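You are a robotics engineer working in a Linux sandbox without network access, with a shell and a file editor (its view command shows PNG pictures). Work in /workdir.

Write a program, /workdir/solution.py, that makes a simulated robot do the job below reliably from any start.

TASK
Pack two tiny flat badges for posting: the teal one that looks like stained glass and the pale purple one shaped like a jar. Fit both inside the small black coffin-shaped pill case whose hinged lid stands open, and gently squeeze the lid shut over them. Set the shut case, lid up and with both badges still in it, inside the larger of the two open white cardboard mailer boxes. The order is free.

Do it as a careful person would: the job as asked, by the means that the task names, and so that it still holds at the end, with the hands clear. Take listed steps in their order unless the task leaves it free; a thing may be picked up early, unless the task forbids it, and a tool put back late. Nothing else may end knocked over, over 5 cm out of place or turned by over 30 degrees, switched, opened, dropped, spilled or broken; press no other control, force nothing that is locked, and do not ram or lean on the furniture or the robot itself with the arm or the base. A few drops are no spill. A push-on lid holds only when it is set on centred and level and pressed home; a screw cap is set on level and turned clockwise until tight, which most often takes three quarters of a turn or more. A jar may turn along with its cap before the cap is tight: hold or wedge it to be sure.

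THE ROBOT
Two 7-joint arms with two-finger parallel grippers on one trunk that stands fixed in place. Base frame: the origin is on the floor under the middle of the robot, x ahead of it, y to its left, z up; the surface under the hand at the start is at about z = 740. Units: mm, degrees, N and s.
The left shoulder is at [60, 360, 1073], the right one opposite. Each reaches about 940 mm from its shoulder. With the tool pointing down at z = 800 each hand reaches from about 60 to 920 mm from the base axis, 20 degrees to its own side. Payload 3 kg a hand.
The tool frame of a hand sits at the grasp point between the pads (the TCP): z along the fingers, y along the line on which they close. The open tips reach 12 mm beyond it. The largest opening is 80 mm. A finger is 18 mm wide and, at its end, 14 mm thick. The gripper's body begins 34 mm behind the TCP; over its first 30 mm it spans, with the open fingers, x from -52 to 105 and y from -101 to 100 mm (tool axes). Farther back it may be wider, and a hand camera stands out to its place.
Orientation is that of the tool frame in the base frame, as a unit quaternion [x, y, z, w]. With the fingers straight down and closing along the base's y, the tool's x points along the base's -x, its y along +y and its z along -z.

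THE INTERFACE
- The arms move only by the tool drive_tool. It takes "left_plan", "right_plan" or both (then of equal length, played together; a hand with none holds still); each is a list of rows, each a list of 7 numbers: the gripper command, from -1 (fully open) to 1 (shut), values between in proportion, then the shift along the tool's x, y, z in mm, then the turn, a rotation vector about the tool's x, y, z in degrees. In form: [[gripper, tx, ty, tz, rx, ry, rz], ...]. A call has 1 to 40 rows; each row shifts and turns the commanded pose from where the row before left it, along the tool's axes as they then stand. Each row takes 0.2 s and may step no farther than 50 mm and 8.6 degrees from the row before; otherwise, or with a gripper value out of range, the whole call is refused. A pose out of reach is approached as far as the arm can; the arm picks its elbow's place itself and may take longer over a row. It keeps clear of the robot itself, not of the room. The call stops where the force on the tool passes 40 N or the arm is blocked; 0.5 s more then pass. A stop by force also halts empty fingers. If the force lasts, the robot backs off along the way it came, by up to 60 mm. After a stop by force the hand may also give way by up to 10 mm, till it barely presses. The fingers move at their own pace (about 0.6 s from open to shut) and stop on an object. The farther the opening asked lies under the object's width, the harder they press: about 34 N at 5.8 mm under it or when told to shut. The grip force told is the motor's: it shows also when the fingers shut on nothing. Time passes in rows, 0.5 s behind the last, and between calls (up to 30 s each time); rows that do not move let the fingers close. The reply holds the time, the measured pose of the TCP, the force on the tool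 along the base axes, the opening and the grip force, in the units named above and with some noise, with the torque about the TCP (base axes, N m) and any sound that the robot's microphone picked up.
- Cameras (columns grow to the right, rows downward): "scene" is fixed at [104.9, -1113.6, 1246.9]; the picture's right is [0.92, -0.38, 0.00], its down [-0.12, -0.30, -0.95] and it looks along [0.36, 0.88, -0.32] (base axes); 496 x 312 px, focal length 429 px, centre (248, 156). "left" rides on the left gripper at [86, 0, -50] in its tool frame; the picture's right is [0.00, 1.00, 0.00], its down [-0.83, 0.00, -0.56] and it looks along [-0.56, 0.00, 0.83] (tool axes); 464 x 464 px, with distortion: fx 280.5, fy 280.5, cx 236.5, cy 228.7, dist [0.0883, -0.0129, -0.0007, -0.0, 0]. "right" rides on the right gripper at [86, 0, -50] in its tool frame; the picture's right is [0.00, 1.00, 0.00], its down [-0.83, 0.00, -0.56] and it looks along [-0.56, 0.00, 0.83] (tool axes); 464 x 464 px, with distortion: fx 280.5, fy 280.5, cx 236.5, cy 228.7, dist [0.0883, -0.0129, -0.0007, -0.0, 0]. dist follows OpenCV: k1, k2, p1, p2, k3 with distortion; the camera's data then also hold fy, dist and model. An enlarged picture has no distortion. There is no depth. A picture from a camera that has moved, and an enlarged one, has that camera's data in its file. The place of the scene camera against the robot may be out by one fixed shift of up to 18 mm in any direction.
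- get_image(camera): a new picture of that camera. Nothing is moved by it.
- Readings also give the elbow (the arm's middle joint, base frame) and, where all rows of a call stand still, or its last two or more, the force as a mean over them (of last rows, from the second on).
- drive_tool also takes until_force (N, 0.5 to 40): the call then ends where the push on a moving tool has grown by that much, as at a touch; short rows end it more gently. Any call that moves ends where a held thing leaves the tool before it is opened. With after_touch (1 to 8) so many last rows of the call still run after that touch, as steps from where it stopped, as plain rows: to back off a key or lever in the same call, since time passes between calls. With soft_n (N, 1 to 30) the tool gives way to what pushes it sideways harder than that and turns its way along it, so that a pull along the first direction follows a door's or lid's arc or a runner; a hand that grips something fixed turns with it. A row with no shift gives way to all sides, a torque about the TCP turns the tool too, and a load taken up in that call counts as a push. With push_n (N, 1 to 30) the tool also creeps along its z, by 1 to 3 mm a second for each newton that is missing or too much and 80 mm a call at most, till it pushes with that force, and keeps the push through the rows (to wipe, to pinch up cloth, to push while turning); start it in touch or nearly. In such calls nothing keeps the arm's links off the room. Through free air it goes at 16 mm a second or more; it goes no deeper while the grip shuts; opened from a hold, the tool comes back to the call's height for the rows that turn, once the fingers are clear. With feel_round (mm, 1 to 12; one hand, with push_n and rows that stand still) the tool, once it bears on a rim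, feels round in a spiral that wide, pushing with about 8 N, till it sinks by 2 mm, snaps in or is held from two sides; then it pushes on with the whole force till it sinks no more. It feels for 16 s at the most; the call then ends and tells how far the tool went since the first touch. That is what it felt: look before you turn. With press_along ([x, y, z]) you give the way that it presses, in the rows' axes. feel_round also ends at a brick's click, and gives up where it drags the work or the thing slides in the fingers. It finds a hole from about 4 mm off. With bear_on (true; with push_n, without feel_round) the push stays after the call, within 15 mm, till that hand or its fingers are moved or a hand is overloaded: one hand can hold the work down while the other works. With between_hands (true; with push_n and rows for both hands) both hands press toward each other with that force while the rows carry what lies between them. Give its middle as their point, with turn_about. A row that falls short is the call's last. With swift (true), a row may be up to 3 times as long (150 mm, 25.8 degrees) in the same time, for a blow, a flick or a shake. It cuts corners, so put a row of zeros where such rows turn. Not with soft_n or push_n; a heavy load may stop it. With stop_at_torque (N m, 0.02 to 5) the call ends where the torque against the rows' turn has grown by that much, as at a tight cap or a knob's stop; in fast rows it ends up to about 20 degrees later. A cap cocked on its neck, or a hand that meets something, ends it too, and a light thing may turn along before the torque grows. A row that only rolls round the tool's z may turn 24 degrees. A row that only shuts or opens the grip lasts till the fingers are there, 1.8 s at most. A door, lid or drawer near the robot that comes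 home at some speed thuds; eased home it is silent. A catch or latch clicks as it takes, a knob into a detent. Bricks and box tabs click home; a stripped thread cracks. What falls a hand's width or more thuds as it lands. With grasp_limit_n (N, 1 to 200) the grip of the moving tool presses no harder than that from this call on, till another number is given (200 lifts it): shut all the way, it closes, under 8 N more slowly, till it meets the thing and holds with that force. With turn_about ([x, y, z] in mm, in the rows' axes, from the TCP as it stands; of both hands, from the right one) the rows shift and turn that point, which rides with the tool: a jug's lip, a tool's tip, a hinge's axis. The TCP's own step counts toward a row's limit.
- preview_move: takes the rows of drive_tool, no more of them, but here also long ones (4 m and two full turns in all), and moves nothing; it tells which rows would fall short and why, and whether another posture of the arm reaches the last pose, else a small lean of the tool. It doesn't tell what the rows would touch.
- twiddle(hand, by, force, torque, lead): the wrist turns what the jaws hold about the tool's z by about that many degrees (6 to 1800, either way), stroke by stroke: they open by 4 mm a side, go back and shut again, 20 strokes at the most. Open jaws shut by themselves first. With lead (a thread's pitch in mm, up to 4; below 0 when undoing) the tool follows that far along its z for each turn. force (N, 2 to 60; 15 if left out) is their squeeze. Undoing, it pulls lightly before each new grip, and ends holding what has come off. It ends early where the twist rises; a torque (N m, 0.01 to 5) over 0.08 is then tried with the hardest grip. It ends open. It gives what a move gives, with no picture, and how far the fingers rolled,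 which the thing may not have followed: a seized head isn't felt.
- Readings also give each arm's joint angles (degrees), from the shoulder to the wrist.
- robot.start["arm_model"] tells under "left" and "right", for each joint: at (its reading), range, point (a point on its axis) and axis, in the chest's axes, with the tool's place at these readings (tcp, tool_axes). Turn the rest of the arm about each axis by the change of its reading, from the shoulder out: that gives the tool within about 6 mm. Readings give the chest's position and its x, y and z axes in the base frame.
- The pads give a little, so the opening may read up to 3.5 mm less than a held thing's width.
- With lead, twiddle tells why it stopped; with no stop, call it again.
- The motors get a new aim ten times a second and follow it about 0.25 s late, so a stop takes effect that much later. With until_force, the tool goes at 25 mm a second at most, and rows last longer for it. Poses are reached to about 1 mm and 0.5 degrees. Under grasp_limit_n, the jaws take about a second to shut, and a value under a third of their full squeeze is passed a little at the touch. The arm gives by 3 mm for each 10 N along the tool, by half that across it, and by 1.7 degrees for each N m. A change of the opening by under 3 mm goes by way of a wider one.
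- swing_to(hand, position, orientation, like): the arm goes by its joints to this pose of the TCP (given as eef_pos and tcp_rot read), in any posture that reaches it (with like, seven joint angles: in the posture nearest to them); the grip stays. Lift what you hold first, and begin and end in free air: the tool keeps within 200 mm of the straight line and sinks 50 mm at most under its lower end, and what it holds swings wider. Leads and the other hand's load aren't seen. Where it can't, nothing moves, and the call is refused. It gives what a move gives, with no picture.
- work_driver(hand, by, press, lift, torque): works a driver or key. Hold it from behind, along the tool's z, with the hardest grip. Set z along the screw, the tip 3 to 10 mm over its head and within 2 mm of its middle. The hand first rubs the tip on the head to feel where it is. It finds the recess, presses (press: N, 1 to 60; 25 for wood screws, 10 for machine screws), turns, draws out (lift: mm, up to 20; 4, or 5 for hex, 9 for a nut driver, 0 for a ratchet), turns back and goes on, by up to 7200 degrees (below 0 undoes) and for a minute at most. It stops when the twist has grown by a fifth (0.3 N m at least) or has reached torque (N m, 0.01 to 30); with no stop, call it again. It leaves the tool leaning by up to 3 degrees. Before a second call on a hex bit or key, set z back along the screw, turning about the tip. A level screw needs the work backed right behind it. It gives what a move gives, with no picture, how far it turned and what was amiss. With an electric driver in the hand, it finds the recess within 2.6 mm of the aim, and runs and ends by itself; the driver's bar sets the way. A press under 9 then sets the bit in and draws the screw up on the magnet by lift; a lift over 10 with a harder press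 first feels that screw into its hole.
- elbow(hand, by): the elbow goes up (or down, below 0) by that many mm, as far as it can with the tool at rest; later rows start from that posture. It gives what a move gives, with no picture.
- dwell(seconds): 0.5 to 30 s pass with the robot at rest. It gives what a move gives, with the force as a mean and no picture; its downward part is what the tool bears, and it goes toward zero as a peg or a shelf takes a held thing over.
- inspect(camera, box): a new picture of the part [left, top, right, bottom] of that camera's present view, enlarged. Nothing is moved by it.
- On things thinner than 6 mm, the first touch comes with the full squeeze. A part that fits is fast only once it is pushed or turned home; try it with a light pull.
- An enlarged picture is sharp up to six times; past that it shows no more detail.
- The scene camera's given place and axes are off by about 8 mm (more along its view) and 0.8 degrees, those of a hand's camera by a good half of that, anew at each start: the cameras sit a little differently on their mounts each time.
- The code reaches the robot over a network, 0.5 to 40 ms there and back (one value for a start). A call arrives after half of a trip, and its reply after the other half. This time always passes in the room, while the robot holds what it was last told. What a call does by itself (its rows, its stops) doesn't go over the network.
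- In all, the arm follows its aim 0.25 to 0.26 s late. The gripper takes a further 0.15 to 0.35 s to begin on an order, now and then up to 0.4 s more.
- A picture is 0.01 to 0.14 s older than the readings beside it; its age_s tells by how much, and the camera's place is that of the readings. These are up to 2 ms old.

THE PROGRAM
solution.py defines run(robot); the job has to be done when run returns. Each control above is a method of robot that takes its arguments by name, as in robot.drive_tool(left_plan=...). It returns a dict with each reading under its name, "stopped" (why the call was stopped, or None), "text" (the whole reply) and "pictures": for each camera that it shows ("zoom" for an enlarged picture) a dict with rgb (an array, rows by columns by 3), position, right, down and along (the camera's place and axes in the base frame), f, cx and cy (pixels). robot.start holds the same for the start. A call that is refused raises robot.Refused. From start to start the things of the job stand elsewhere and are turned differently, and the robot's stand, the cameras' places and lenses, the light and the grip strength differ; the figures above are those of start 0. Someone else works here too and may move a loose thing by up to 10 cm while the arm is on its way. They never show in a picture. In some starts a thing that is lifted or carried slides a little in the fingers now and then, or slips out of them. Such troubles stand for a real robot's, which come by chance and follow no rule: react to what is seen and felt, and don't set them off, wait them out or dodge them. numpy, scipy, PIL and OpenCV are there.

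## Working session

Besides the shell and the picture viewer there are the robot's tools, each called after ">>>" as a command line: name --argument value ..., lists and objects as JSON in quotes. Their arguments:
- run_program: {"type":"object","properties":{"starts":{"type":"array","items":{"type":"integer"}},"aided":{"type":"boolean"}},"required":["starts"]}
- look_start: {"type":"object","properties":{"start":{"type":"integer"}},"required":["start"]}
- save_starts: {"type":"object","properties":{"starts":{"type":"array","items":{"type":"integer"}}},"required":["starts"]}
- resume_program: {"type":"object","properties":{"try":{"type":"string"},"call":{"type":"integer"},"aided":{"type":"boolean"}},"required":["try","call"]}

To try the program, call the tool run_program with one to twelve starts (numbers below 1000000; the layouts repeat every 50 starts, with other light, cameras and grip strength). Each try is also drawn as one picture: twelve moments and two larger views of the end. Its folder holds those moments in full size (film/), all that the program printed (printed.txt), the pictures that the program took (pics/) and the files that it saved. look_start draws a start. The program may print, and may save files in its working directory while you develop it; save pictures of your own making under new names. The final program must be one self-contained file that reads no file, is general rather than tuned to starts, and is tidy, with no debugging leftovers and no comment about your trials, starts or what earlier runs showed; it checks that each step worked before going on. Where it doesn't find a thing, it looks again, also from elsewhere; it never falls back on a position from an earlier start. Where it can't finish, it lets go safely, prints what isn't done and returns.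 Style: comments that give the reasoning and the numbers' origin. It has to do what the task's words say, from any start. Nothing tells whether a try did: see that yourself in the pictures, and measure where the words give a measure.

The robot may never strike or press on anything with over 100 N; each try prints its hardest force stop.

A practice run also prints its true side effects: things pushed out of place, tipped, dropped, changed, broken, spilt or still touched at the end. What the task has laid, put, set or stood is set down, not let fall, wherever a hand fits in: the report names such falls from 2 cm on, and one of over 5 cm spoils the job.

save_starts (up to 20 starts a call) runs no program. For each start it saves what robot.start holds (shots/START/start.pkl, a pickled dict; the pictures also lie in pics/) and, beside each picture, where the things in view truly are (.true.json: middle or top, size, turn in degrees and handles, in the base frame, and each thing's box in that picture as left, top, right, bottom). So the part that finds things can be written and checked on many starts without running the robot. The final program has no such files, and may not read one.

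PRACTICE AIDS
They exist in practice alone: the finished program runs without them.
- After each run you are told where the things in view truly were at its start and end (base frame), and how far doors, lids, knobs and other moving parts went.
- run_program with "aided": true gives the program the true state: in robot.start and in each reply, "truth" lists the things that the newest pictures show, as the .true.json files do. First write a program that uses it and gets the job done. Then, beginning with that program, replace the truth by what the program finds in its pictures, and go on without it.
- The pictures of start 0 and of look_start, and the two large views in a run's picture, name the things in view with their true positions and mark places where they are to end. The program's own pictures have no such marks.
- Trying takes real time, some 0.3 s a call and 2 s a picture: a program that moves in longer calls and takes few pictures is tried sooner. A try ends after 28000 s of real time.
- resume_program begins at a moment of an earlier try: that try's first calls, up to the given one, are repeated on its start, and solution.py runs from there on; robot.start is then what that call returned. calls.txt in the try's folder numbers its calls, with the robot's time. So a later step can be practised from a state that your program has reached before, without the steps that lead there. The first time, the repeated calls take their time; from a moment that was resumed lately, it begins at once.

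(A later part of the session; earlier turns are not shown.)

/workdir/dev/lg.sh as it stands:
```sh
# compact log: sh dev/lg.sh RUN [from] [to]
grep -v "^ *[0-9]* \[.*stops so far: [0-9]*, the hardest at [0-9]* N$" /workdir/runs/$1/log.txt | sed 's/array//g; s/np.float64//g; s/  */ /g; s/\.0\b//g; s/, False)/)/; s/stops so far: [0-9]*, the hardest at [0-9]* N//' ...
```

>>> run_program --starts '[41,390,391,392,393,394,395,396,397,398]' --aided false

```text
start 41: the program ran to its end; ended at 252 s after 150 calls; force stops 0; side effects: none; picture: runs/040_start41/film.png
truly, at the start (base frame, mm): stained glass badge middle [528.0, -334.0, 741.0], turned 38.0 degrees; hinged pill case middle [658.0, 149.0, 748.0], turned 159.0 degrees; skull jar badge middle [412.0, -90.0, 741.0], turned -159.0 degrees; pill case lid middle [687.0, 138.0, 772.0], turned to 115.0 degrees (shut 0.0, open 115.0); large white mailer box top [750.0, -161.0, 762.0], turned -132.0 degrees; right dust flap of the large white mailer box middle [687.0, -227.0, 844.0], turned to 125.0 degrees (shut 0.0, open 200.0); lid of the large white mailer box middle [672.0, -90.0, 817.0], turned to 192.4 degrees (shut 0.0, open 205.0); tuck of the large white mailer box middle [628.0, -50.0, 806.0], turned to 86.0 degrees (shut 0.0, open 90.0); coffin box lid middle [459.0, 398.0, 782.0], turned -90.0 degrees; small coffin box lid middle [685.0, -389.0, 772.0], turned -90.0 degrees; pen button middle [529.0, 247.0, 746.0], slid to -0.0 (shut 0.0, open 5.0); skull charm middle [521.0, 284.0, 743.0], turned -90.0 degrees; spider pen middle [456.0, 252.0, 747.0], turned -95.0 degrees; sticky note pack middle [460.0, 296.0, 744.0], turned -90.0 degrees; skeleton leg middle [592.0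, 336.0, 753.0], turned to 9.3 degrees (shut -45.0, open 45.0); rag doll charm middle [542.0, 353.0, 747.0], turned -90.0 degrees
truly, at the end (base frame, mm): hinged pill case middle [752.0, -152.0, 770.0], turned 154.0 degrees; skull jar badge middle [749.0, -155.0, 769.0], turned 163.0 degrees; pill case lid middle [752.0, -154.0, 781.0], turned to -0.0 degrees (shut 0.0, open 115.0); coffin box lid middle [459.0, 398.0, 782.0], turned -90.0 degrees; printed zip pouch middle [455.0, 556.0, 756.0], its own corners [[398.0, 641.0, 753.0], [370.0, 480.0, 754.0], [548.0, 451.0, 759.0], [557.0, 683.0, 757.0]], 97% lying open; coffin box middle [459.0, 398.0, 759.0], turned -90.0 degrees; cat keychain middle [451.0, -548.0, 742.0], turned -90.0 degrees; key ring middle [504.0, -556.0, 742.0], turned to 0.0 degrees (shut -80.0, open 80.0); ghost earrings on card middle [435.0, 343.0, 747.0], turned -90.0 degrees; oval ghost plaque middle [470.0, -750.0, 742.0], turned -90.0 degrees; rag doll charm middle [542.0, 353.0, 747.0], turned -90.0 degrees; potion bottle ornament middle [597.0, 428.0, 748.0], turned -90.0 degrees; potion bottle ornament middle [603.0, 444.0, 744.0], turned -90.0 degrees; sticky note pack middle [460.0, 296.0, 744.0], turned -90.0 degrees; skeleton leg middle [588.0, 361.0, 754.0], turned to -15.0 degrees (shut -45.0, open 45.0); skeleton sock middle [467.0, 669.0, 747.0], its own corners [[399.0, 697.0, 741.0], [344.0, 567.0, 738.0], [629.0, 652.0, 747.0], [641.0, 720.0, 742.0]], 100% lying open
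truly, parts that move: pill case lid turns from 0 (shut) to 115 (open) degrees: 115 at the start, -0 to 115 on the way, -0 at the end; right dust flap of the large white mailer box turns from 0 (shut) to 200 (open) degrees: 125 at the start, 125 to 125 on the way, 125 at the end; lid of the large white mailer box turns from 0 (shut) to 205 (open) degrees: 192.4 at the start, 192.4 to 192.4 on the way, 192.4 at the end; tuck of the large white mailer box turns from 0 (shut) to 90 (open) degrees: 86 at the start, 86 to 86 on the way, 86 at the end; pen button slides from 0 (shut) to 5 (open) mm: -0 at the start, -0 to -0 on the way, -0 at the end; skeleton leg turns from -45 (shut) to 45 (open) degrees: 9.3 at the start, -15 to 9.3 on the way, -15 at the end; skeleton leg turns from -45 (shut) to 45 (open) degrees: 9.3 at the start, 9.3 to 9.3 on the way, 9.3 at the end; skeleton leg turns from -45 (shut) to 45 (open) degrees: -15 at the start, -15 to -15 on the way, -15 at the end
Done.

start 390: the program ran to its end; ended at 437 s after 292 calls; force stops 0; side effects: none; picture: runs/040_start390/film.png
truly, at the start (base frame, mm): stained glass badge middle [371.0, -190.0, 741.0], turned 11.0 degrees; hinged pill case middle [599.0, 66.0, 748.0], turned 161.0 degrees; skull jar badge middle [405.0, -159.0, 741.0], turned -121.0 degrees; pill case lid middle [629.0, 56.0, 772.0], turned to 115.0 degrees (shut 0.0, open 115.0); large white mailer box top [750.0, -211.0, 762.0], turned -132.0 degrees; right dust flap of the large white mailer box middle [687.0, -277.0, 844.0], turned to 125.0 degrees (shut 0.0, open 200.0); lid of the large white mailer box middle [672.0, -140.0, 817.0], turned to 192.4 degrees (shut 0.0, open 205.0); left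 dust flap of the large white mailer box middle [804.0, -149.0, 848.0], turned to 96.0 degrees (shut 0.0, open 200.0); skeleton leg middle [592.0, 286.0, 753.0], turned to 9.3 degrees (shut -45.0, open 45.0); skeleton leg middle [588.0, 311.0, 754.0], turned to -15.0 degrees (shut -45.0, open 45.0); tuck of the brown mailer box middle [845.0, -384.0, 884.0], turned to 78.0 degrees (shut 0.0, open 90.0); jointed skeleton toy middle [651.0, 325.0, 774.0], turned -90.0 degrees; tuck of the large white mailer box middle [628.0, -100.0, 806.0], turned to 86.0 degrees (shut 0.0, open 90.0); coffin box lid middle [459.0, 348.0, 782.0], turned -90.0 degrees; sealed tube of pins middle [636.0, 217.0, 756.0], turned -65.0 degrees; rag doll charm middle [542.0, 303.0, 747.0], turned -90.0 degrees
truly, at the end (base frame, mm): stained glass badge middle [599.0, 65.0, 744.0], turned 135.0 degrees; hinged pill case middle [604.0, 67.0, 748.0], turned 127.0 degrees; skull jar badge middle [513.0, -88.0, 760.0], turned -81.0 degrees; pill case lid middle [623.0, 42.0, 772.0], turned to 115.0 degrees (shut 0.0, open 115.0); coffin box lid middle [459.0, 348.0, 782.0], turned -90.0 degrees; printed zip pouch middle [455.0, 506.0, 756.0], its own corners [[398.0, 591.0, 753.0], [370.0, 430.0, 754.0], [548.0, 401.0, 759.0], [557.0, 633.0, 757.0]], 97% lying open; cat keychain middle [451.0, -598.0, 742.0], turned -90.0 degrees; key ring middle [504.0, -606.0, 742.0], turned to 0.0 degrees (shut -80.0, open 80.0); coffin box middle [459.0, 348.0, 759.0], turned -90.0 degrees; skeleton sock middle [467.0, 619.0, 747.0], its own corners [[399.0, 647.0, 741.0], [344.0, 517.0, 738.0], [629.0, 602.0, 747.0], [641.0, 670.0, 742.0]], 100% lying open; back long flap of the tall grey carton middle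 [672.0, 736.0, 976.0], turned to 91.0 degrees (shut 0.0, open 200.0); postage stamp badge middle [550.0, -500.0, 741.0], turned -90.0 degrees; ghost earrings on card middle [435.0, 293.0, 747.0], turned -90.0 degrees; oval ghost plaque middle [470.0, -800.0, 742.0], turned -90.0 degrees; skeleton hand on backing card middle [613.0, 514.0, 743.0], turned -90.0 degrees; potion bottle ornament middle [597.0, 378.0, 748.0], turned -90.0 degrees
truly, parts that move: pill case lid turns from 0 (shut) to 115 (open) degrees: 115 at the start, 115 to 115 on the way, 115 at the end; right dust flap of the large white mailer box turns from 0 (shut) to 200 (open) degrees: 125 at the start, 125 to 125 on the way, 125 at the end; lid of the large white mailer box turns from 0 (shut) to 205 (open) degrees: 192.4 at the start, 192.4 to 192.4 on the way, 192.4 at the end; left dust flap of the large white mailer box turns from 0 (shut) to 200 (open) degrees: 96 at the start, 96 to 96 on the way, 96 at the end; skeleton leg turns from -45 (shut) to 45 (open) degrees: 9.3 at the start, 9.3 to 9.3 on the way, 9.3 at the end; skeleton leg turns from -45 (shut) to 45 (open) degrees: -15 at the start, -15 to -15 on the way, -15 at the end; tuck of the brown mailer box turns from 0 (shut) to 90 (open) degrees: 78 at the start, 78 to 78 on the way, 78 at the end; tuck of the large white mailer box turns from 0 (shut) to 90 (open) degrees: 86 at the start, 86 to 86 on the way, 86 at the end
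Setback: the jar badge slipped out of the fingers.
Setback: no hand has room at the jar badge.
Setback: no hand has room at the jar badge.
Not done: the jar badge is not in the case; the lid is not shut; the case is not in the mailer.

start 391: the program ran to its end; ended at 277 s after 166 calls; force stops 0; side effects: none; picture: runs/040_start391/film.png
truly, at the start (base frame, mm): stained glass badge middle [528.0, -334.0, 741.0], turned 38.0 degrees; hinged pill case middle [658.0, 149.0, 748.0], turned 159.0 degrees; skull jar badge middle [412.0, -90.0, 741.0], turned -159.0 degrees; pill case lid middle [687.0, 139.0, 772.0], turned to 115.0 degrees (shut 0.0, open 115.0); large white mailer box top [750.0, -160.0, 762.0], turned -132.0 degrees; right dust flap of the large white mailer box middle [687.0, -227.0, 844.0], turned to 125.0 degrees (shut 0.0, open 200.0); sealed tube of pins middle [635.0, 267.0, 756.0], turned -65.0 degrees; pen button middle [529.0, 247.0, 746.0], slid to -0.0 (shut 0.0, open 5.0); plush bat middle [727.0, 236.0, 793.0]; skeleton leg middle [592.0, 336.0, 753.0], turned to 9.3 degrees (shut -45.0, open 45.0); skull charm middle [521.0, 285.0, 743.0], turned -90.0 degrees; zombie charm middle [536.0, 314.0, 741.0], turned -90.0 degrees; bookmark middle [485.0, 223.0, 745.0], turned -90.0 degrees; skeleton leg middle [588.0, 361.0, 754.0], turned to -15.0 degrees (shut -45.0, open 45.0); skeleton arm middle [650.0, 325.0, 753.0], turned to 0.8 degrees (shut -45.0, open 45.0); string doll middle [658.0, 235.0, 752.0], turned -90.0 degrees
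truly, at the end (base frame, mm): hinged pill case middle [754.0, -152.0, 770.0], turned 154.0 degrees; skull jar badge middle [755.0, -159.0, 769.0], turned -16.0 degrees; pill case lid middle [754.0, -154.0, 781.0], turned to -0.0 degrees (shut 0.0, open 115.0); coffin box lid middle [459.0, 398.0, 782.0], turned -90.0 degrees; printed zip pouch middle [454.0, 556.0, 756.0], its own corners [[398.0, 641.0, 753.0], [370.0, 480.0, 754.0], [548.0, 451.0, 759.0], [557.0, 683.0, 757.0]], 97% lying open; coffin box middle [459.0, 398.0, 759.0], turned -90.0 degrees; cat keychain middle [451.0, -548.0, 742.0], turned -90.0 degrees; key ring middle [505.0, -556.0, 742.0], turned to 0.0 degrees (shut -80.0, open 80.0); ghost earrings on card middle [435.0, 343.0, 747.0], turned -90.0 degrees; oval ghost plaque middle [470.0, -750.0, 742.0], turned -90.0 degrees; rag doll charm middle [542.0, 353.0, 747.0], turned -90.0 degrees; potion bottle ornament middle [597.0, 428.0, 748.0], turned -90.0 degrees; potion bottle ornament middle [602.0, 444.0, 744.0], turned -90.0 degrees; sticky note pack middle [460.0, 296.0, 744.0], turned -90.0 degrees; skeleton leg middle [588.0, 361.0, 754.0], turned to -15.0 degrees (shut -45.0, open 45.0); potion bottle ornament middle [635.0, 432.0, 746.0], turned -90.0 degrees
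truly, parts that move: pill case lid turns from 0 (shut) to 115 (open) degrees: 115 at the start, -0 to 115 on the way, -0 at the end; right dust flap of the large white mailer box turns from 0 (shut) to 200 (open) degrees: 125 at the start, 125 to 125 on the way, 125 at the end; pen button slides from 0 (shut) to 5 (open) mm: -0 at the start, -0 to -0 on the way, -0 at the end; skeleton leg turns from -45 (shut) to 45 (open) degrees: 9.3 at the start, 9.3 to 9.3 on the way, 9.3 at the end; skeleton leg turns from -45 (shut) to 45 (open) degrees: -15 at the start, -15 to -15 on the way, -15 at the end; skeleton arm turns from -45 (shut) to 45 (open) degrees: 0.8 at the start, 0.8 to 0.8 on the way, 0.8 at the end; skeleton leg turns from -45 (shut) to 45 (open) degrees: -15 at the start, -15 to 9.3 on the way, -15 at the end; key ring turns from -80 (shut) to 80 (open) degrees: -0.1 at the start, -0.1 to 0 on the way, 0 at the end
Setback: the jar badge is no longer under the hand.
Done.

start 392: the program ran to its end; ended at 393 s after 217 calls; force stops 0; side effects: none; picture: runs/040_start392/film.png
truly, at the start (base frame, mm): stained glass badge middle [479.0, -389.0, 741.0], turned -88.0 degrees; hinged pill case middle [605.0, 77.0, 748.0], turned -111.0 degrees; skull jar badge middle [601.0, 22.0, 741.0], turned -137.0 degrees; pill case lid middle [616.0, 107.0, 772.0], turned to 115.0 degrees (shut 0.0, open 115.0); large white mailer box top [750.0, -211.0, 762.0], turned -132.0 degrees; right dust flap of the large white mailer box middle [687.0, -277.0, 844.0], turned to 125.0 degrees (shut 0.0, open 200.0); lid of the large white mailer box middle [672.0, -140.0, 817.0], turned to 192.4 degrees (shut 0.0, open 205.0); left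 dust flap of the large white mailer box middle [804.0, -149.0, 848.0], turned to 96.0 degrees (shut 0.0, open 200.0); tuck of the large white mailer box middle [628.0, -100.0, 806.0], turned to 86.0 degrees (shut 0.0, open 90.0); large white mailer box middle [750.0, -211.0, 794.0], turned -132.0 degrees; plush bat middle [727.0, 186.0, 793.0]; tuck of the brown mailer box middle [845.0, -384.0, 884.0], turned to 78.0 degrees (shut 0.0, open 90.0); gridded measuring board middle [714.0, -185.0, 752.0], turned -85.0 degrees; sealed tube of pins middle [636.0, 217.0, 756.0], turned -65.0 degrees; jointed skeleton toy middle [651.0, 325.0, 774.0], turned -90.0 degrees; lid of the brown mailer box middle [845.0, -394.0, 834.0], turned to 104.0 degrees (shut 0.0, open 205.0)
truly, at the end (base frame, mm): skull jar badge middle [763.0, -198.0, 769.0], turned -22.0 degrees; pill case lid middle [758.0, -206.0, 781.0], turned to -0.0 degrees (shut 0.0, open 115.0); cat keychain middle [451.0, -598.0, 742.0], turned -90.0 degrees; key ring middle [504.0, -606.0, 742.0], turned to 0.0 degrees (shut -80.0, open 80.0); back long flap of the tall grey carton middle [672.0, 736.0, 976.0], turned to 91.0 degrees (shut 0.0, open 200.0); postage stamp badge middle [550.0, -500.0, 741.0], turned -90.0 degrees; oval ghost plaque middle [470.0, -800.0, 742.0], turned -90.0 degrees; postal scale tare button middle [664.0, -655.0, 759.0], slid to -0.0 (shut 0.0, open 2.0); power key of the postal scale middle [664.0, -545.0, 759.0], slid to -0.0 (shut 0.0, open 2.0); jointed skeleton toy middle [651.0, 325.0, 774.0], turned -90.0 degrees; printed pumpkin middle [655.0, -770.0, 767.0], turned -90.0 degrees; small ghost figurine middle [699.0, -713.0, 769.0], turned -78.0 degrees; small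 coffin box lid middle [685.0, -439.0, 772.0], turned -90.0 degrees
truly, parts that move: pill case lid turns from 0 (shut) to 115 (open) degrees: 115 at the start, -0 to 115 on the way, -0 at the end; right dust flap of the large white mailer box turns from 0 (shut) to 200 (open) degrees: 125 at the start, 125 to 125 on the way, 125 at the end; lid of the large white mailer box turns from 0 (shut) to 205 (open) degrees: 192.4 at the start, 192.4 to 192.7 on the way, 192.7 at the end; left dust flap of the large white mailer box turns from 0 (shut) to 200 (open) degrees: 96 at the start, 96 to 96 on the way, 96 at the end; tuck of the large white mailer box turns from 0 (shut) to 90 (open) degrees: 86 at the start, 86 to 86 on the way, 86 at the end; tuck of the brown mailer box turns from 0 (shut) to 90 (open) degrees: 78 at the start, 78 to 78 on the way, 78 at the end; lid of the brown mailer box turns from 0 (shut) to 205 (open) degrees: 104 at the start, 104 to 104 on the way, 104 at the end; skeleton arm turns from -45 (shut) to 45 (open) degrees: 0.8 at the start, 0.8 to 0.8 on the way, 0.8 at the end
Setback: the jar badge slipped out of the fingers.
Setback: the jar badge has slid in the fingers.
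Done.

start 393: the program ran to its end; ended at 250 s after 150 calls; force stops 0; side effects: none; picture: runs/040_start393/film.png
truly, at the start (base frame, mm): stained glass badge middle [360.0, -276.0, 741.0], turned 170.0 degrees; hinged pill case middle [558.0, 122.0, 748.0], turned -49.0 degrees; skull jar badge middle [346.0, -20.0, 741.0], turned -72.0 degrees; pill case lid middle [536.0, 145.0, 772.0], turned to 115.0 degrees (shut 0.0, open 115.0); large white mailer box top [700.0, -161.0, 762.0], turned -132.0 degrees; plush bat middle [677.0, 236.0, 793.0]; right dust flap of the large white mailer box middle [637.0, -227.0, 844.0], turned to 125.0 degrees (shut 0.0, open 200.0); sealed tube of pins middle [586.0, 267.0, 756.0], turned -65.0 degrees; string doll middle [608.0, 235.0, 752.0], turned -90.0 degrees; tuck of the brown mailer box middle [795.0, -334.0, 884.0], turned to 78.0 degrees (shut 0.0, open 90.0); skeleton arm middle [600.0, 325.0, 753.0], turned to 0.8 degrees (shut -45.0, open 45.0); jointed skeleton toy middle [601.0, 375.0, 774.0], turned -90.0 degrees; skeleton leg middle [542.0, 336.0, 753.0], turned to 9.3 degrees (shut -45.0, open 45.0); skeleton leg middle [538.0, 361.0, 754.0], turned to -15.0 degrees (shut -45.0, open 45.0); wrapped planner middle [617.0, 327.0, 746.0], turned -90.0 degrees; pen button middle [479.0, 247.0, 746.0], slid to -0.0 (shut 0.0, open 5.0)
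truly, at the end (base frame, mm): hinged pill case middle [704.0, -167.0, 770.0], turned -25.0 degrees; pill case lid middle [704.0, -165.0, 781.0], turned to -0.0 degrees (shut 0.0, open 115.0); large white mailer box top [701.0, -161.0, 762.0], turned -132.0 degrees; coffin box lid middle [409.0, 398.0, 782.0], turned -90.0 degrees; printed zip pouch middle [405.0, 556.0, 756.0], its own corners [[348.0, 641.0, 753.0], [320.0, 480.0, 754.0], [498.0, 451.0, 759.0], [507.0, 683.0, 757.0]], 97% lying open; coffin box middle [409.0, 398.0, 759.0], turned -90.0 degrees; key ring middle [454.0, -556.0, 742.0], turned to 0.0 degrees (shut -80.0, open 80.0); cat keychain middle [401.0, -548.0, 742.0], turned -90.0 degrees; potion bottle ornament middle [547.0, 428.0, 748.0], turned -90.0 degrees; ghost earrings on card middle [385.0, 343.0, 747.0], turned -90.0 degrees; oval ghost plaque middle [420.0, -750.0, 742.0], turned -90.0 degrees; potion bottle ornament middle [553.0, 444.0, 744.0], turned -90.0 degrees; rag doll charm middle [492.0, 353.0, 747.0], turned -90.0 degrees; skeleton leg middle [538.0, 361.0, 754.0], turned to -15.0 degrees (shut -45.0, open 45.0); potion bottle ornament middle [585.0, 432.0, 746.0], turned -90.0 degrees; skeleton hand on backing card middle [563.0, 565.0, 743.0], turned -90.0 degrees
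truly, parts that move: pill case lid turns from 0 (shut) to 115 (open) degrees: 115 at the start, -0 to 115 on the way, -0 at the end; right dust flap of the large white mailer box turns from 0 (shut) to 200 (open) degrees: 125 at the start, 125 to 125 on the way, 125 at the end; tuck of the brown mailer box turns from 0 (shut) to 90 (open) degrees: 78 at the start, 78 to 78 on the way, 78 at the end; skeleton arm turns from -45 (shut) to 45 (open) degrees: 0.8 at the start, 0.8 to 0.8 on the way, 0.8 at the end; skeleton leg turns from -45 (shut) to 45 (open) degrees: 9.3 at the start, 9.3 to 9.3 on the way, 9.3 at the end; skeleton leg turns from -45 (shut) to 45 (open) degrees: -15 at the start, -15 to -15 on the way, -15 at the end; pen button slides from 0 (shut) to 5 (open) mm: -0 at the start, -0 to -0 on the way, -0 at the end; key ring turns from -80 (shut) to 80 (open) degrees: 0 at the start, -0.1 to 0 on the way, 0 at the end
Done.

start 394: the program ran to its end; ended at 284 s after 166 calls; force stops 0; side effects: none; picture: runs/040_start394/film.png
truly, at the start (base frame, mm): stained glass badge middle [448.0, -324.0, 741.0], turned -95.0 degrees; hinged pill case middle [583.0, 39.0, 748.0], turned -114.0 degrees; skull jar badge middle [377.0, -156.0, 741.0], turned 57.0 degrees; pill case lid middle [595.0, 68.0, 772.0], turned to 115.0 degrees (shut 0.0, open 115.0); large white mailer box top [750.0, -211.0, 762.0], turned -132.0 degrees; right dust flap of the large white mailer box middle [687.0, -277.0, 844.0], turned to 125.0 degrees (shut 0.0, open 200.0); plush bat middle [727.0, 186.0, 793.0]; sealed tube of pins middle [636.0, 217.0, 756.0], turned -65.0 degrees; string doll middle [658.0, 185.0, 752.0], turned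 -90.0 degrees; lid of the large white mailer box middle [672.0, -140.0, 817.0], turned to 192.4 degrees (shut 0.0, open 205.0); tuck of the large white mailer box middle [628.0, -100.0, 806.0], turned to 86.0 degrees (shut 0.0, open 90.0); skeleton arm middle [650.0, 275.0, 753.0], turned to 0.8 degrees (shut -45.0, open 45.0); jointed skeleton toy middle [651.0, 325.0, 774.0], turned -90.0 degrees; melting skull figurine middle [793.0, 36.0, 800.0], turned -90.0 degrees; rose skull figurine middle [826.0, 297.0, 792.0], turned -90.0 degrees; wrapped planner middle [667.0, 277.0, 746.0], turned -90.0 degrees
truly, at the end (base frame, mm): hinged pill case middle [753.0, -203.0, 770.0], turned 154.0 degrees; pill case lid middle [753.0, -205.0, 781.0], turned to -0.0 degrees (shut 0.0, open 115.0); coffin box lid middle [459.0, 348.0, 782.0], turned -90.0 degrees; printed zip pouch middle [455.0, 506.0, 756.0], its own corners [[398.0, 591.0, 753.0], [370.0, 430.0, 754.0], [548.0, 401.0, 759.0], [557.0, 633.0, 757.0]], 97% lying open; cat keychain middle [451.0, -598.0, 742.0], turned -90.0 degrees; key ring middle [504.0, -606.0, 742.0], turned to 0.0 degrees (shut -80.0, open 80.0); coffin box middle [459.0, 348.0, 759.0], turned -90.0 degrees; skeleton sock middle [467.0, 619.0, 747.0], its own corners [[399.0, 647.0, 741.0], [344.0, 517.0, 738.0], [629.0, 602.0, 747.0], [641.0, 670.0, 742.0]], 100% lying open; back long flap of the tall grey carton middle [672.0, 736.0, 976.0], turned to 91.0 degrees (shut 0.0, open 200.0); ghost earrings on card middle [435.0, 293.0, 747.0], turned -90.0 degrees; postage stamp badge middle [550.0, -500.0, 741.0], turned -90.0 degrees; oval ghost plaque middle [470.0, -800.0, 742.0], turned -90.0 degrees; skeleton hand on backing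 card middle [613.0, 514.0, 743.0], turned -90.0 degrees; potion bottle ornament middle [597.0, 378.0, 748.0], turned -90.0 degrees; potion bottle ornament middle [603.0, 394.0, 744.0], turned -90.0 degrees; rag doll charm middle [542.0, 303.0, 747.0], turned -90.0 degrees
truly, parts that move: pill case lid turns from 0 (shut) to 115 (open) degrees: 115 at the start, -0 to 115 on the way, -0 at the end; right dust flap of the large white mailer box turns from 0 (shut) to 200 (open) degrees: 125 at the start, 125 to 125 on the way, 125 at the end; lid of the large white mailer box turns from 0 (shut) to 205 (open) degrees: 192.4 at the start, 192.4 to 192.5 on the way, 192.5 at the end; tuck of the large white mailer box turns from 0 (shut) to 90 (open) degrees: 86 at the start, 86 to 86 on the way, 86 at the end; skeleton arm turns from -45 (shut) to 45 (open) degrees: 0.8 at the start, 0.8 to 0.8 on the way, 0.8 at the end; skeleton leg turns from -45 (shut) to 45 (open) degrees: 9.3 at the start, 9.3 to 9.3 on the way, 9.3 at the end; key ring turns from -80 (shut) to 80 (open) degrees: 0 at the start, -0.1 to 0 on the way, 0 at the end; back long flap of the tall grey carton turns from 0 (shut) to 200 (open) degrees: 91 at the start, 91 to 91 on the way, 91 at the end
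Done.

start 395: the program ran to its end; ended at 290 s after 168 calls; force stops 1, the hardest at 40 N; side effects: none; picture: runs/040_start395/film.png
truly, at the start (base frame, mm): stained glass badge middle [401.0, -219.0, 741.0], turned -52.0 degrees; hinged pill case middle [562.0, 154.0, 748.0], turned -144.0 degrees; skull jar badge middle [371.0, -81.0, 741.0], turned 70.0 degrees; pill case lid middle [587.0, 174.0, 772.0], turned to 115.0 degrees (shut 0.0, open 115.0); large white mailer box top [750.0, -111.0, 762.0], turned -132.0 degrees; right dust flap of the large white mailer box middle [687.0, -177.0, 844.0], turned to 125.0 degrees (shut 0.0, open 200.0); tuck of the brown mailer box middle [845.0, -284.0, 884.0], turned to 78.0 degrees (shut 0.0, open 90.0); small coffin box lid middle [685.0, -339.0, 772.0], turned -90.0 degrees; right dust flap of the brown mailer box middle [778.0, -346.0, 810.0], turned to 96.0 degrees (shut 0.0, open 200.0); small coffin box middle [685.0, -339.0, 755.0], turned -90.0 degrees; lid of the brown mailer box middle [845.0, -294.0, 834.0], turned to 104.0 degrees (shut 0.0, open 205.0); large white mailer box middle [750.0, -111.0, 794.0], turned -132.0 degrees; lid of the large white mailer box middle [672.0, -40.0, 817.0], turned to 192.4 degrees (shut 0.0, open 205.0); power key of the postal scale middle [664.0, -445.0, 759.0], slid to -0.0 (shut 0.0, open 2.0); postage stamp badge middle [550.0, -400.0, 741.0], turned -90.0 degrees; left dust flap of the large white mailer box middle [804.0, -49.0, 848.0], turned to 96.0 degrees (shut 0.0, open 200.0)
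truly, at the end (base frame, mm): hinged pill case middle [753.0, -101.0, 770.0], turned 154.0 degrees; pill case lid middle [753.0, -103.0, 781.0], turned to -0.0 degrees (shut 0.0, open 115.0); coffin box lid middle [459.0, 448.0, 782.0], turned -90.0 degrees; coffin box middle [459.0, 448.0, 759.0], turned -90.0 degrees; ghost earrings on card middle [435.0, 393.0, 747.0], turned -90.0 degrees; printed zip pouch middle [455.0, 606.0, 756.0], its own corners [[398.0, 691.0, 753.0], [370.0, 530.0, 754.0], [548.0, 501.0, 759.0], [557.0, 733.0, 757.0]], 97% lying open; oval ghost plaque middle [470.0, -700.0, 742.0], turned -90.0 degrees; cat keychain middle [451.0, -498.0, 742.0], turned -90.0 degrees; sticky note pack middle [460.0, 346.0, 744.0], turned -90.0 degrees; rag doll charm middle [542.0, 403.0, 747.0], turned -90.0 degrees; key ring middle [504.0, -506.0, 742.0], turned to 0.0 degrees (shut -80.0, open 80.0); skeleton leg middle [588.0, 411.0, 754.0], turned to -15.0 degrees (shut -45.0, open 45.0); potion bottle ornament middle [597.0, 478.0, 748.0], turned -90.0 degrees; zombie charm middle [537.0, 364.0, 741.0], turned -90.0 degrees; spider pen middle [456.0, 302.0, 747.0], turned -95.0 degrees; skull charm middle [521.0, 334.0, 743.0], turned -90.0 degrees
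truly, parts that move: pill case lid turns from 0 (shut) to 115 (open) degrees: 115 at the start, 0 to 115 on the way, -0 at the end; right dust flap of the large white mailer box turns from 0 (shut) to 200 (open) degrees: 125 at the start, 125 to 125 on the way, 125 at the end; tuck of the brown mailer box turns from 0 (shut) to 90 (open) degrees: 78 at the start, 78 to 78 on the way, 78 at the end; right dust flap of the brown mailer box turns from 0 (shut) to 200 (open) degrees: 96 at the start, 96 to 96 on the way, 96 at the end; lid of the brown mailer box turns from 0 (shut) to 205 (open) degrees: 104 at the start, 104 to 104 on the way, 104 at the end; lid of the large white mailer box turns from 0 (shut) to 205 (open) degrees: 192.4 at the start, 192.4 to 192.5 on the way, 192.5 at the end; power key of the postal scale slides from 0 (shut) to 2 (open) mm: -0 at the start, -0 to -0 on the way, -0 at the end; left dust flap of the large white mailer box turns from 0 (shut) to 200 (open) degrees: 96 at the start, 96 to 96 on the way, 96 at the end
Done.

start 396: the program ran to its end; ended at 331 s after 187 calls; force stops 0; side effects: none; picture: runs/040_start396/film.png
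truly, at the start (base frame, mm): stained glass badge middle [628.0, -379.0, 741.0], turned -49.0 degrees; hinged pill case middle [709.0, 66.0, 748.0], turned 29.0 degrees; pill case lid middle [682.0, 50.0, 772.0], turned to 115.0 degrees (shut 0.0, open 115.0); large white mailer box top [800.0, -210.0, 762.0], turned -132.0 degrees; coffin box lid middle [509.0, 348.0, 782.0], turned -90.0 degrees; skeleton leg middle [642.0, 286.0, 753.0], turned to 9.3 degrees (shut -45.0, open 45.0); skeleton leg middle [638.0, 311.0, 754.0], turned to -15.0 degrees (shut -45.0, open 45.0); rag doll charm middle [592.0, 303.0, 747.0], turned -90.0 degrees; skull charm middle [571.0, 235.0, 743.0], turned -90.0 degrees; zombie charm middle [586.0, 264.0, 741.0], turned -90.0 degrees; pen button middle [579.0, 197.0, 746.0], slid to -0.0 (shut 0.0, open 5.0); sealed tube of pins middle [685.0, 217.0, 756.0], turned -65.0 degrees; jointed skeleton toy middle [701.0, 325.0, 774.0], turned -90.0 degrees; skeleton arm middle [700.0, 275.0, 753.0], turned to 0.8 degrees (shut -45.0, open 45.0); sticky note pack middle [510.0, 246.0, 744.0], turned -90.0 degrees; spider pen middle [506.0, 202.0, 747.0], turned -95.0 degrees
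truly, at the end (base frame, mm): hinged pill case middle [807.0, -208.0, 770.0], turned -26.0 degrees; pill case lid middle [806.0, -206.0, 781.0], turned to -0.0 degrees (shut 0.0, open 115.0); coffin box lid middle [509.0, 348.0, 782.0], turned -90.0 degrees; printed zip pouch middle [504.0, 506.0, 756.0], its own corners [[448.0, 591.0, 753.0], [420.0, 430.0, 754.0], [598.0, 401.0, 759.0], [607.0, 633.0, 757.0]], 97% lying open; cat keychain middle [501.0, -598.0, 742.0], turned -90.0 degrees; coffin box middle [509.0, 348.0, 759.0], turned -90.0 degrees; key ring middle [555.0, -606.0, 742.0], turned to 0.0 degrees (shut -80.0, open 80.0); skeleton sock middle [517.0, 619.0, 747.0], its own corners [[449.0, 648.0, 741.0], [394.0, 517.0, 738.0], [678.0, 602.0, 747.0], [691.0, 670.0, 742.0]], 100% lying open; ghost earrings on card middle [485.0, 293.0, 747.0], turned -90.0 degrees; oval ghost plaque middle [520.0, -800.0, 742.0], turned -90.0 degrees; postage stamp badge middle [600.0, -500.0, 741.0], turned -90.0 degrees; skeleton sock middle [529.0, 678.0, 741.0], its own corners [[437.0, 717.0, 742.0], [382.0, 600.0, 708.0], [695.0, 630.0, 746.0], [708.0, 719.0, 743.0]], 100% lying open; back long flap of the tall grey carton middle [722.0, 736.0, 976.0], turned to 91.0 degrees (shut 0.0, open 200.0); potion bottle ornament middle [647.0, 378.0, 748.0], turned -90.0 degrees; skeleton hand on backing card middle [663.0, 515.0, 743.0], turned -90.0 degrees; rag doll charm middle [592.0, 303.0, 747.0], turned -90.0 degrees
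truly, parts that move: pill case lid turns from 0 (shut) to 115 (open) degrees: 115 at the start, 0 to 115 on the way, -0 at the end; skeleton leg turns from -45 (shut) to 45 (open) degrees: 9.3 at the start, 9.3 to 9.3 on the way, 9.3 at the end; skeleton leg turns from -45 (shut) to 45 (open) degrees: -15 at the start, -15 to -15 on the way, -15 at the end; pen button slides from 0 (shut) to 5 (open) mm: -0 at the start, -0 to -0 on the way, -0 at the end; skeleton arm turns from -45 (shut) to 45 (open) degrees: 0.8 at the start, 0.8 to 0.8 on the way, 0.8 at the end; key ring turns from -80 (shut) to 80 (open) degrees: 0 at the start, -0.1 to 0 on the way, 0 at the end; back long flap of the tall grey carton turns from 0 (shut) to 200 (open) degrees: 91 at the start, 91 to 91 on the way, 91 at the end; tuck of the large white mailer box turns from 0 (shut) to 90 (open) degrees: 86 at the start, 86 to 86 on the way, 86 at the end
Setback: the teal badge does not show in the case.
Done.

start 397: the program ran to its end; ended at 229 s after 138 calls; force stops 0; side effects: none; picture: runs/040_start397/film.png
truly, at the start (base frame, mm): stained glass badge middle [419.0, -57.0, 741.0], turned -34.0 degrees; hinged pill case middle [654.0, 122.0, 748.0], turned 154.0 degrees; skull jar badge middle [375.0, -128.0, 741.0], turned 155.0 degrees; pill case lid middle [682.0, 109.0, 772.0], turned to 115.0 degrees (shut 0.0, open 115.0); large white mailer box top [750.0, -161.0, 762.0], turned -132.0 degrees; right dust flap of the large white mailer box middle [687.0, -227.0, 844.0], turned to 125.0 degrees (shut 0.0, open 200.0); jointed skeleton toy middle [651.0, 375.0, 774.0], turned -90.0 degrees; skeleton leg middle [592.0, 336.0, 753.0],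 turned to 9.3 degrees (shut -45.0, open 45.0); skeleton leg middle [588.0, 361.0, 754.0], turned to -15.0 degrees (shut -45.0, open 45.0); sealed tube of pins middle [636.0, 267.0, 756.0], turned -65.0 degrees; coffin box lid middle [459.0, 398.0, 782.0], turned -90.0 degrees; plush bat middle [727.0, 236.0, 793.0]; skeleton arm middle [650.0, 325.0, 753.0], turned to 0.8 degrees (shut -45.0, open 45.0); rag doll charm middle [542.0, 353.0, 747.0], turned -90.0 degrees; lid of the large white mailer box middle [672.0, -90.0, 817.0], turned to 192.4 degrees (shut 0.0, open 205.0); zombie charm middle [537.0, 314.0, 741.0], turned -90.0 degrees
truly, at the end (base frame, mm): stained glass badge middle [749.0, -158.0, 766.0], turned -26.0 degrees; hinged pill case middle [752.0, -152.0, 770.0], turned 154.0 degrees; pill case lid middle [752.0, -154.0, 781.0], turned to -0.0 degrees (shut 0.0, open 115.0); coffin box lid middle [459.0, 398.0, 782.0], turned -90.0 degrees; printed zip pouch middle [455.0, 556.0, 756.0], its own corners [[398.0, 641.0, 753.0], [370.0, 480.0, 754.0], [548.0, 451.0, 759.0], [557.0, 683.0, 757.0]], 97% lying open; coffin box middle [459.0, 398.0, 759.0], turned -90.0 degrees; cat keychain middle [451.0, -548.0, 742.0], turned -90.0 degrees; key ring middle [504.0, -556.0, 742.0], turned to 0.0 degrees (shut -80.0, open 80.0); ghost earrings on card middle [435.0, 343.0, 747.0], turned -90.0 degrees; oval ghost plaque middle [470.0, -750.0, 742.0], turned -90.0 degrees; rag doll charm middle [542.0, 353.0, 747.0], turned -90.0 degrees; potion bottle ornament middle [597.0, 428.0, 748.0], turned -90.0 degrees; potion bottle ornament middle [603.0, 444.0, 744.0], turned -90.0 degrees; sticky note pack middle [460.0, 296.0, 744.0], turned -90.0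 degrees; skeleton leg middle [588.0, 361.0, 754.0], turned to -15.0 degrees (shut -45.0, open 45.0); potion bottle ornament middle [635.0, 432.0, 746.0], turned -90.0 degrees
truly, parts that move: pill case lid turns from 0 (shut) to 115 (open) degrees: 115 at the start, -0 to 115 on the way, -0 at the end; right dust flap of the large white mailer box turns from 0 (shut) to 200 (open) degrees: 125 at the start, 125 to 125 on the way, 125 at the end; skeleton leg turns from -45 (shut) to 45 (open) degrees: 9.3 at the start, 9.3 to 9.3 on the way, 9.3 at the end; skeleton leg turns from -45 (shut) to 45 (open) degrees: -15 at the start, -15 to -15 on the way, -15 at the end; skeleton arm turns from -45 (shut) to 45 (open) degrees: 0.8 at the start, 0.8 to 0.8 on the way, 0.8 at the end; lid of the large white mailer box turns from 0 (shut) to 205 (open) degrees: 192.4 at the start, 192.4 to 192.5 on the way, 192.5 at the end; skeleton arm turns from -45 (shut) to 45 (open) degrees: 0.8 at the start, 0.8 to 0.8 on the way, 0.8 at the end; skeleton arm turns from -45 (shut) to 45 (open) degrees: 0 at the start, 0 to 0 on the way, 0 at the end
Done.

start 398: the program ran to its end; ended at 611 s after 415 calls; force stops 1, the hardest at 40 N; side effects: none; picture: runs/040_start398/film.png
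truly, at the start (base frame, mm): stained glass badge middle [389.0, -186.0, 741.0], turned 108.0 degrees; hinged pill case middle [574.0, 169.0, 748.0], turned -23.0 degrees; pill case lid middle [545.0, 180.0, 772.0], turned to 115.0 degrees (shut 0.0, open 115.0); large white mailer box top [750.0, -111.0, 762.0], turned -132.0 degrees; right dust flap of the large white mailer box middle [687.0, -177.0, 844.0], turned to 125.0 degrees (shut 0.0, open 200.0); heart box lid middle [420.0, 131.0, 786.0], turned -90.0 degrees; spider pen middle [456.0, 302.0, 747.0], turned -95.0 degrees; bookmark middle [485.0, 273.0, 745.0], turned -90.0 degrees; pen button middle [529.0, 297.0, 746.0], slid to -0.0 (shut 0.0, open 5.0); feather page marker middle [451.0, 287.0, 743.0], turned -90.0 degrees; key ring middle [448.0, 240.0, 742.0], turned to -0.1 degrees (shut -80.0, open 80.0); feather page marker middle [452.0, 284.0, 742.0], turned -90.0 degrees; feather page marker middle [454.0, 279.0, 741.0], turned -90.0 degrees; sticky note pack middle [460.0, 346.0, 744.0], turned -90.0 degrees; skull charm middle [521.0, 334.0, 743.0], turned -90.0 degrees; tuck of the brown mailer box middle [845.0, -284.0, 884.0], turned to 78.0 degrees (shut 0.0, open 90.0)
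truly, at the end (base frame, mm): stained glass badge middle [592.0, 151.0, 744.0], turned -168.0 degrees; hinged pill case middle [599.0, 148.0, 748.0], turned 14.0 degrees; skull jar badge middle [523.0, 21.0, 760.0], turned -100.0 degrees; pill case lid middle [569.0, 139.0, 772.0], turned to 115.0 degrees (shut 0.0, open 115.0); coffin box lid middle [459.0, 448.0, 782.0], turned -90.0 degrees; coffin box middle [459.0, 448.0, 759.0], turned -90.0 degrees; ghost earrings on card middle [435.0, 393.0, 747.0], turned -90.0 degrees; oval ghost plaque middle [470.0, -700.0, 742.0], turned -90.0 degrees; printed zip pouch middle [455.0, 606.0, 756.0], its own corners [[398.0, 691.0, 753.0], [370.0, 530.0, 754.0], [548.0, 501.0, 759.0], [557.0, 733.0, 757.0]], 97% lying open; cat keychain middle [451.0, -498.0, 742.0], turned -90.0 degrees; sticky note pack middle [460.0, 346.0, 744.0], turned -90.0 degrees; rag doll charm middle [542.0, 403.0, 747.0], turned -90.0 degrees; key ring middle [504.0, -506.0, 742.0], turned to 0.0 degrees (shut -80.0, open 80.0); skeleton leg middle [588.0, 411.0, 754.0], turned to -15.0 degrees (shut -45.0, open 45.0); potion bottle ornament middle [597.0, 478.0, 748.0], turned -90.0 degrees; zombie charm middle [537.0, 364.0, 741.0], turned -90.0 degrees
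truly, parts that move: pill case lid turns from 0 (shut) to 115 (open) degrees: 115 at the start, 115 to 115 on the way, 115 at the end; right dust flap of the large white mailer box turns from 0 (shut) to 200 (open) degrees: 125 at the start, 125 to 125 on the way, 125 at the end; pen button slides from 0 (shut) to 5 (open) mm: -0 at the start, -0 to -0 on the way, -0 at the end; key ring turns from -80 (shut) to 80 (open) degrees: -0.1 at the start, -0.1 to 0 on the way, 0 at the end; tuck of the brown mailer box turns from 0 (shut) to 90 (open) degrees: 78 at the start, 78 to 78 on the way, 78 at the end; skeleton leg turns from -45 (shut) to 45 (open) degrees: -15 at the start, -15 to 9.3 on the way, -15 at the end; tuck of the large white mailer box turns from 0 (shut) to 90 (open) degrees: 86 at the start, 86 to 86 on the way, 86 at the end; lid of the large white mailer box turns from 0 (shut) to 205 (open) degrees: 192.4 at the start, 192.4 to 192.4 on the way, 192.4 at the end
Setback: the teal badge is no longer under the hand.
Setback: the jar badge slipped out of the fingers.
Setback: no hand has room at the jar badge.
Setback: the jar badge is not where it was.
Setback: no hand has room at the jar badge.
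Setback: no hand has room at the jar badge.
Not done: the jar badge is not in the case; the lid is not shut; the case is not in the mailer.
```

```bash
cd /workdir && sh dev/lg.sh 040_start390 | grep -v "level\|touch" | tail -22; echo; sh dev/lg.sh 040_start398 | grep -v "level\|touch" | tail -42; ls runs/040_start390/*.pkl runs/040_start398/*.pkl | grep "map\|survey"
```

```text
 !! the jar badge slipped out of the fingers
#100 look_round jar badge
 lies_in False 
 lies_in False 
 lies_in False 
 109 sight jar badge None 
#109 survey
 fallen [513.2 -88.9 760. 80.8]
 [605. 65.2 740. 120.4 115. ] {'jar badge': ([513.2, -88.9, 760. , 80.8])} [ 750.9 -209.8 760. 47.6]
#156 nudge_badge jar badge
 nudge None
 !! no hand has room at the jar badge
#156 survey
 [605.1 65.4 740. 120.6 115. ] {'jar badge': None} [ 750.9 -209.8 760. 47.6]
#200 survey
 [605.2 65.4 740. 120.5 115. ] {'jar badge': None} [ 750.9 -209.8 760. 47.6]
#244 survey
 fallen [513.3 -88.7 760. 79.4]
 [605.2 65.5 740. 120.5 115. ] {'jar badge': ([513.3, -88.7, 760. , 79.4])} [ 750.9 -209.8 760. 47.6]
#288 nudge_badge jar badge
 nudge None
 !! no hand has room at the jar badge

 !! the jar badge slipped out of the fingers
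#101 look_round jar badge
 lies_in False 
 lies_in False 
 lies_in False 
 113 sight jar badge None 
#113 survey
 fallen [522. 21.3 760. 61.2]
 [571.9 170. 740. 331.2 115. ] {'jar badge': ([522. , 21.3, 760. , 61.2])} [ 750.5 -110.5 760.9 47.7]
#160 nudge_badge jar badge
 nudge None
 !! no hand has room at the jar badge
#160 survey
 [571.8 169.8 740. 331. 115. ] {'jar badge': ([556.4, 214.9, 740. , -85.8])} [ 750.5 -110.5 760.9 47.7]
 drag ('right', 180, 0, 0, 6, ([595.8, 145.8, 740. , 367. , 115. ]), ([ 2.2, -2.2]))
#204 slide_case right
 207 sight pill case [572.8 169.2 740. 331.3 115. ] 0.9 
 217 sight pill case [597.8 147. 740. 367.9 115. ] 0.75 
#217 pick_badge jar badge left
 223 sight jar badge None 
 !! the jar badge is not where it was
#223 look_round jar badge
 lies_in False 
 lies_in False 
 lies_in False 
 232 sight jar badge None 
#232 survey
 fallen [522.1 21.3 760. 60.5]
 [597.2 147.6 740. 7.6 115. ] {'jar badge': ([522.1, 21.3, 760. , 60.5])} [ 750.5 -110.5 760.9 47.7]
#279 nudge_badge jar badge
 nudge None
 !! no hand has room at the jar badge
#279 survey
 [597.3 147.6 740. 7.7 115. ] {'jar badge': None} [ 750.5 -110.5 760.9 47.7]
#323 survey
 [597.2 147.7 740. 7.6 115. ] {'jar badge': None} [ 750.5 -110.5 760.9 47.7]
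#367 survey
 fallen [521.9 21.2 760. 58.3]
 [597.2 147.6 740. 7.6 115. ] {'jar badge': ([521.9, 21.2, 760. , 58.3])} [ 750.5 -110.5 760.9 47.7]
#411 nudge_badge jar badge
 nudge None
 !! no hand has room at the jar badge
runs/040_start390/050_map.pkl
runs/040_start390/050_survey.pkl
runs/040_start390/156_map.pkl
runs/040_start390/156_survey.pkl
runs/040_start390/200_map.pkl
runs/040_start390/200_survey.pkl
runs/040_start390/244_map.pkl
runs/040_start390/244_survey.pkl
runs/040_start390/288_map.pkl
runs/040_start390/288_survey.pkl
runs/040_start398/050_map.pkl
runs/040_start398/050_survey.pkl
runs/040_start398/160_map.pkl
runs/040_start398/160_survey.pkl
runs/040_start398/204_map.pkl
runs/040_start398/204_survey.pkl
runs/040_start398/279_map.pkl
runs/040_start398/279_survey.pkl
runs/040_start398/323_map.pkl
runs/040_start398/323_survey.pkl
runs/040_start398/367_map.pkl
runs/040_start398/367_survey.pkl
runs/040_start398/411_map.pkl
runs/040_start398/411_survey.pkl
```

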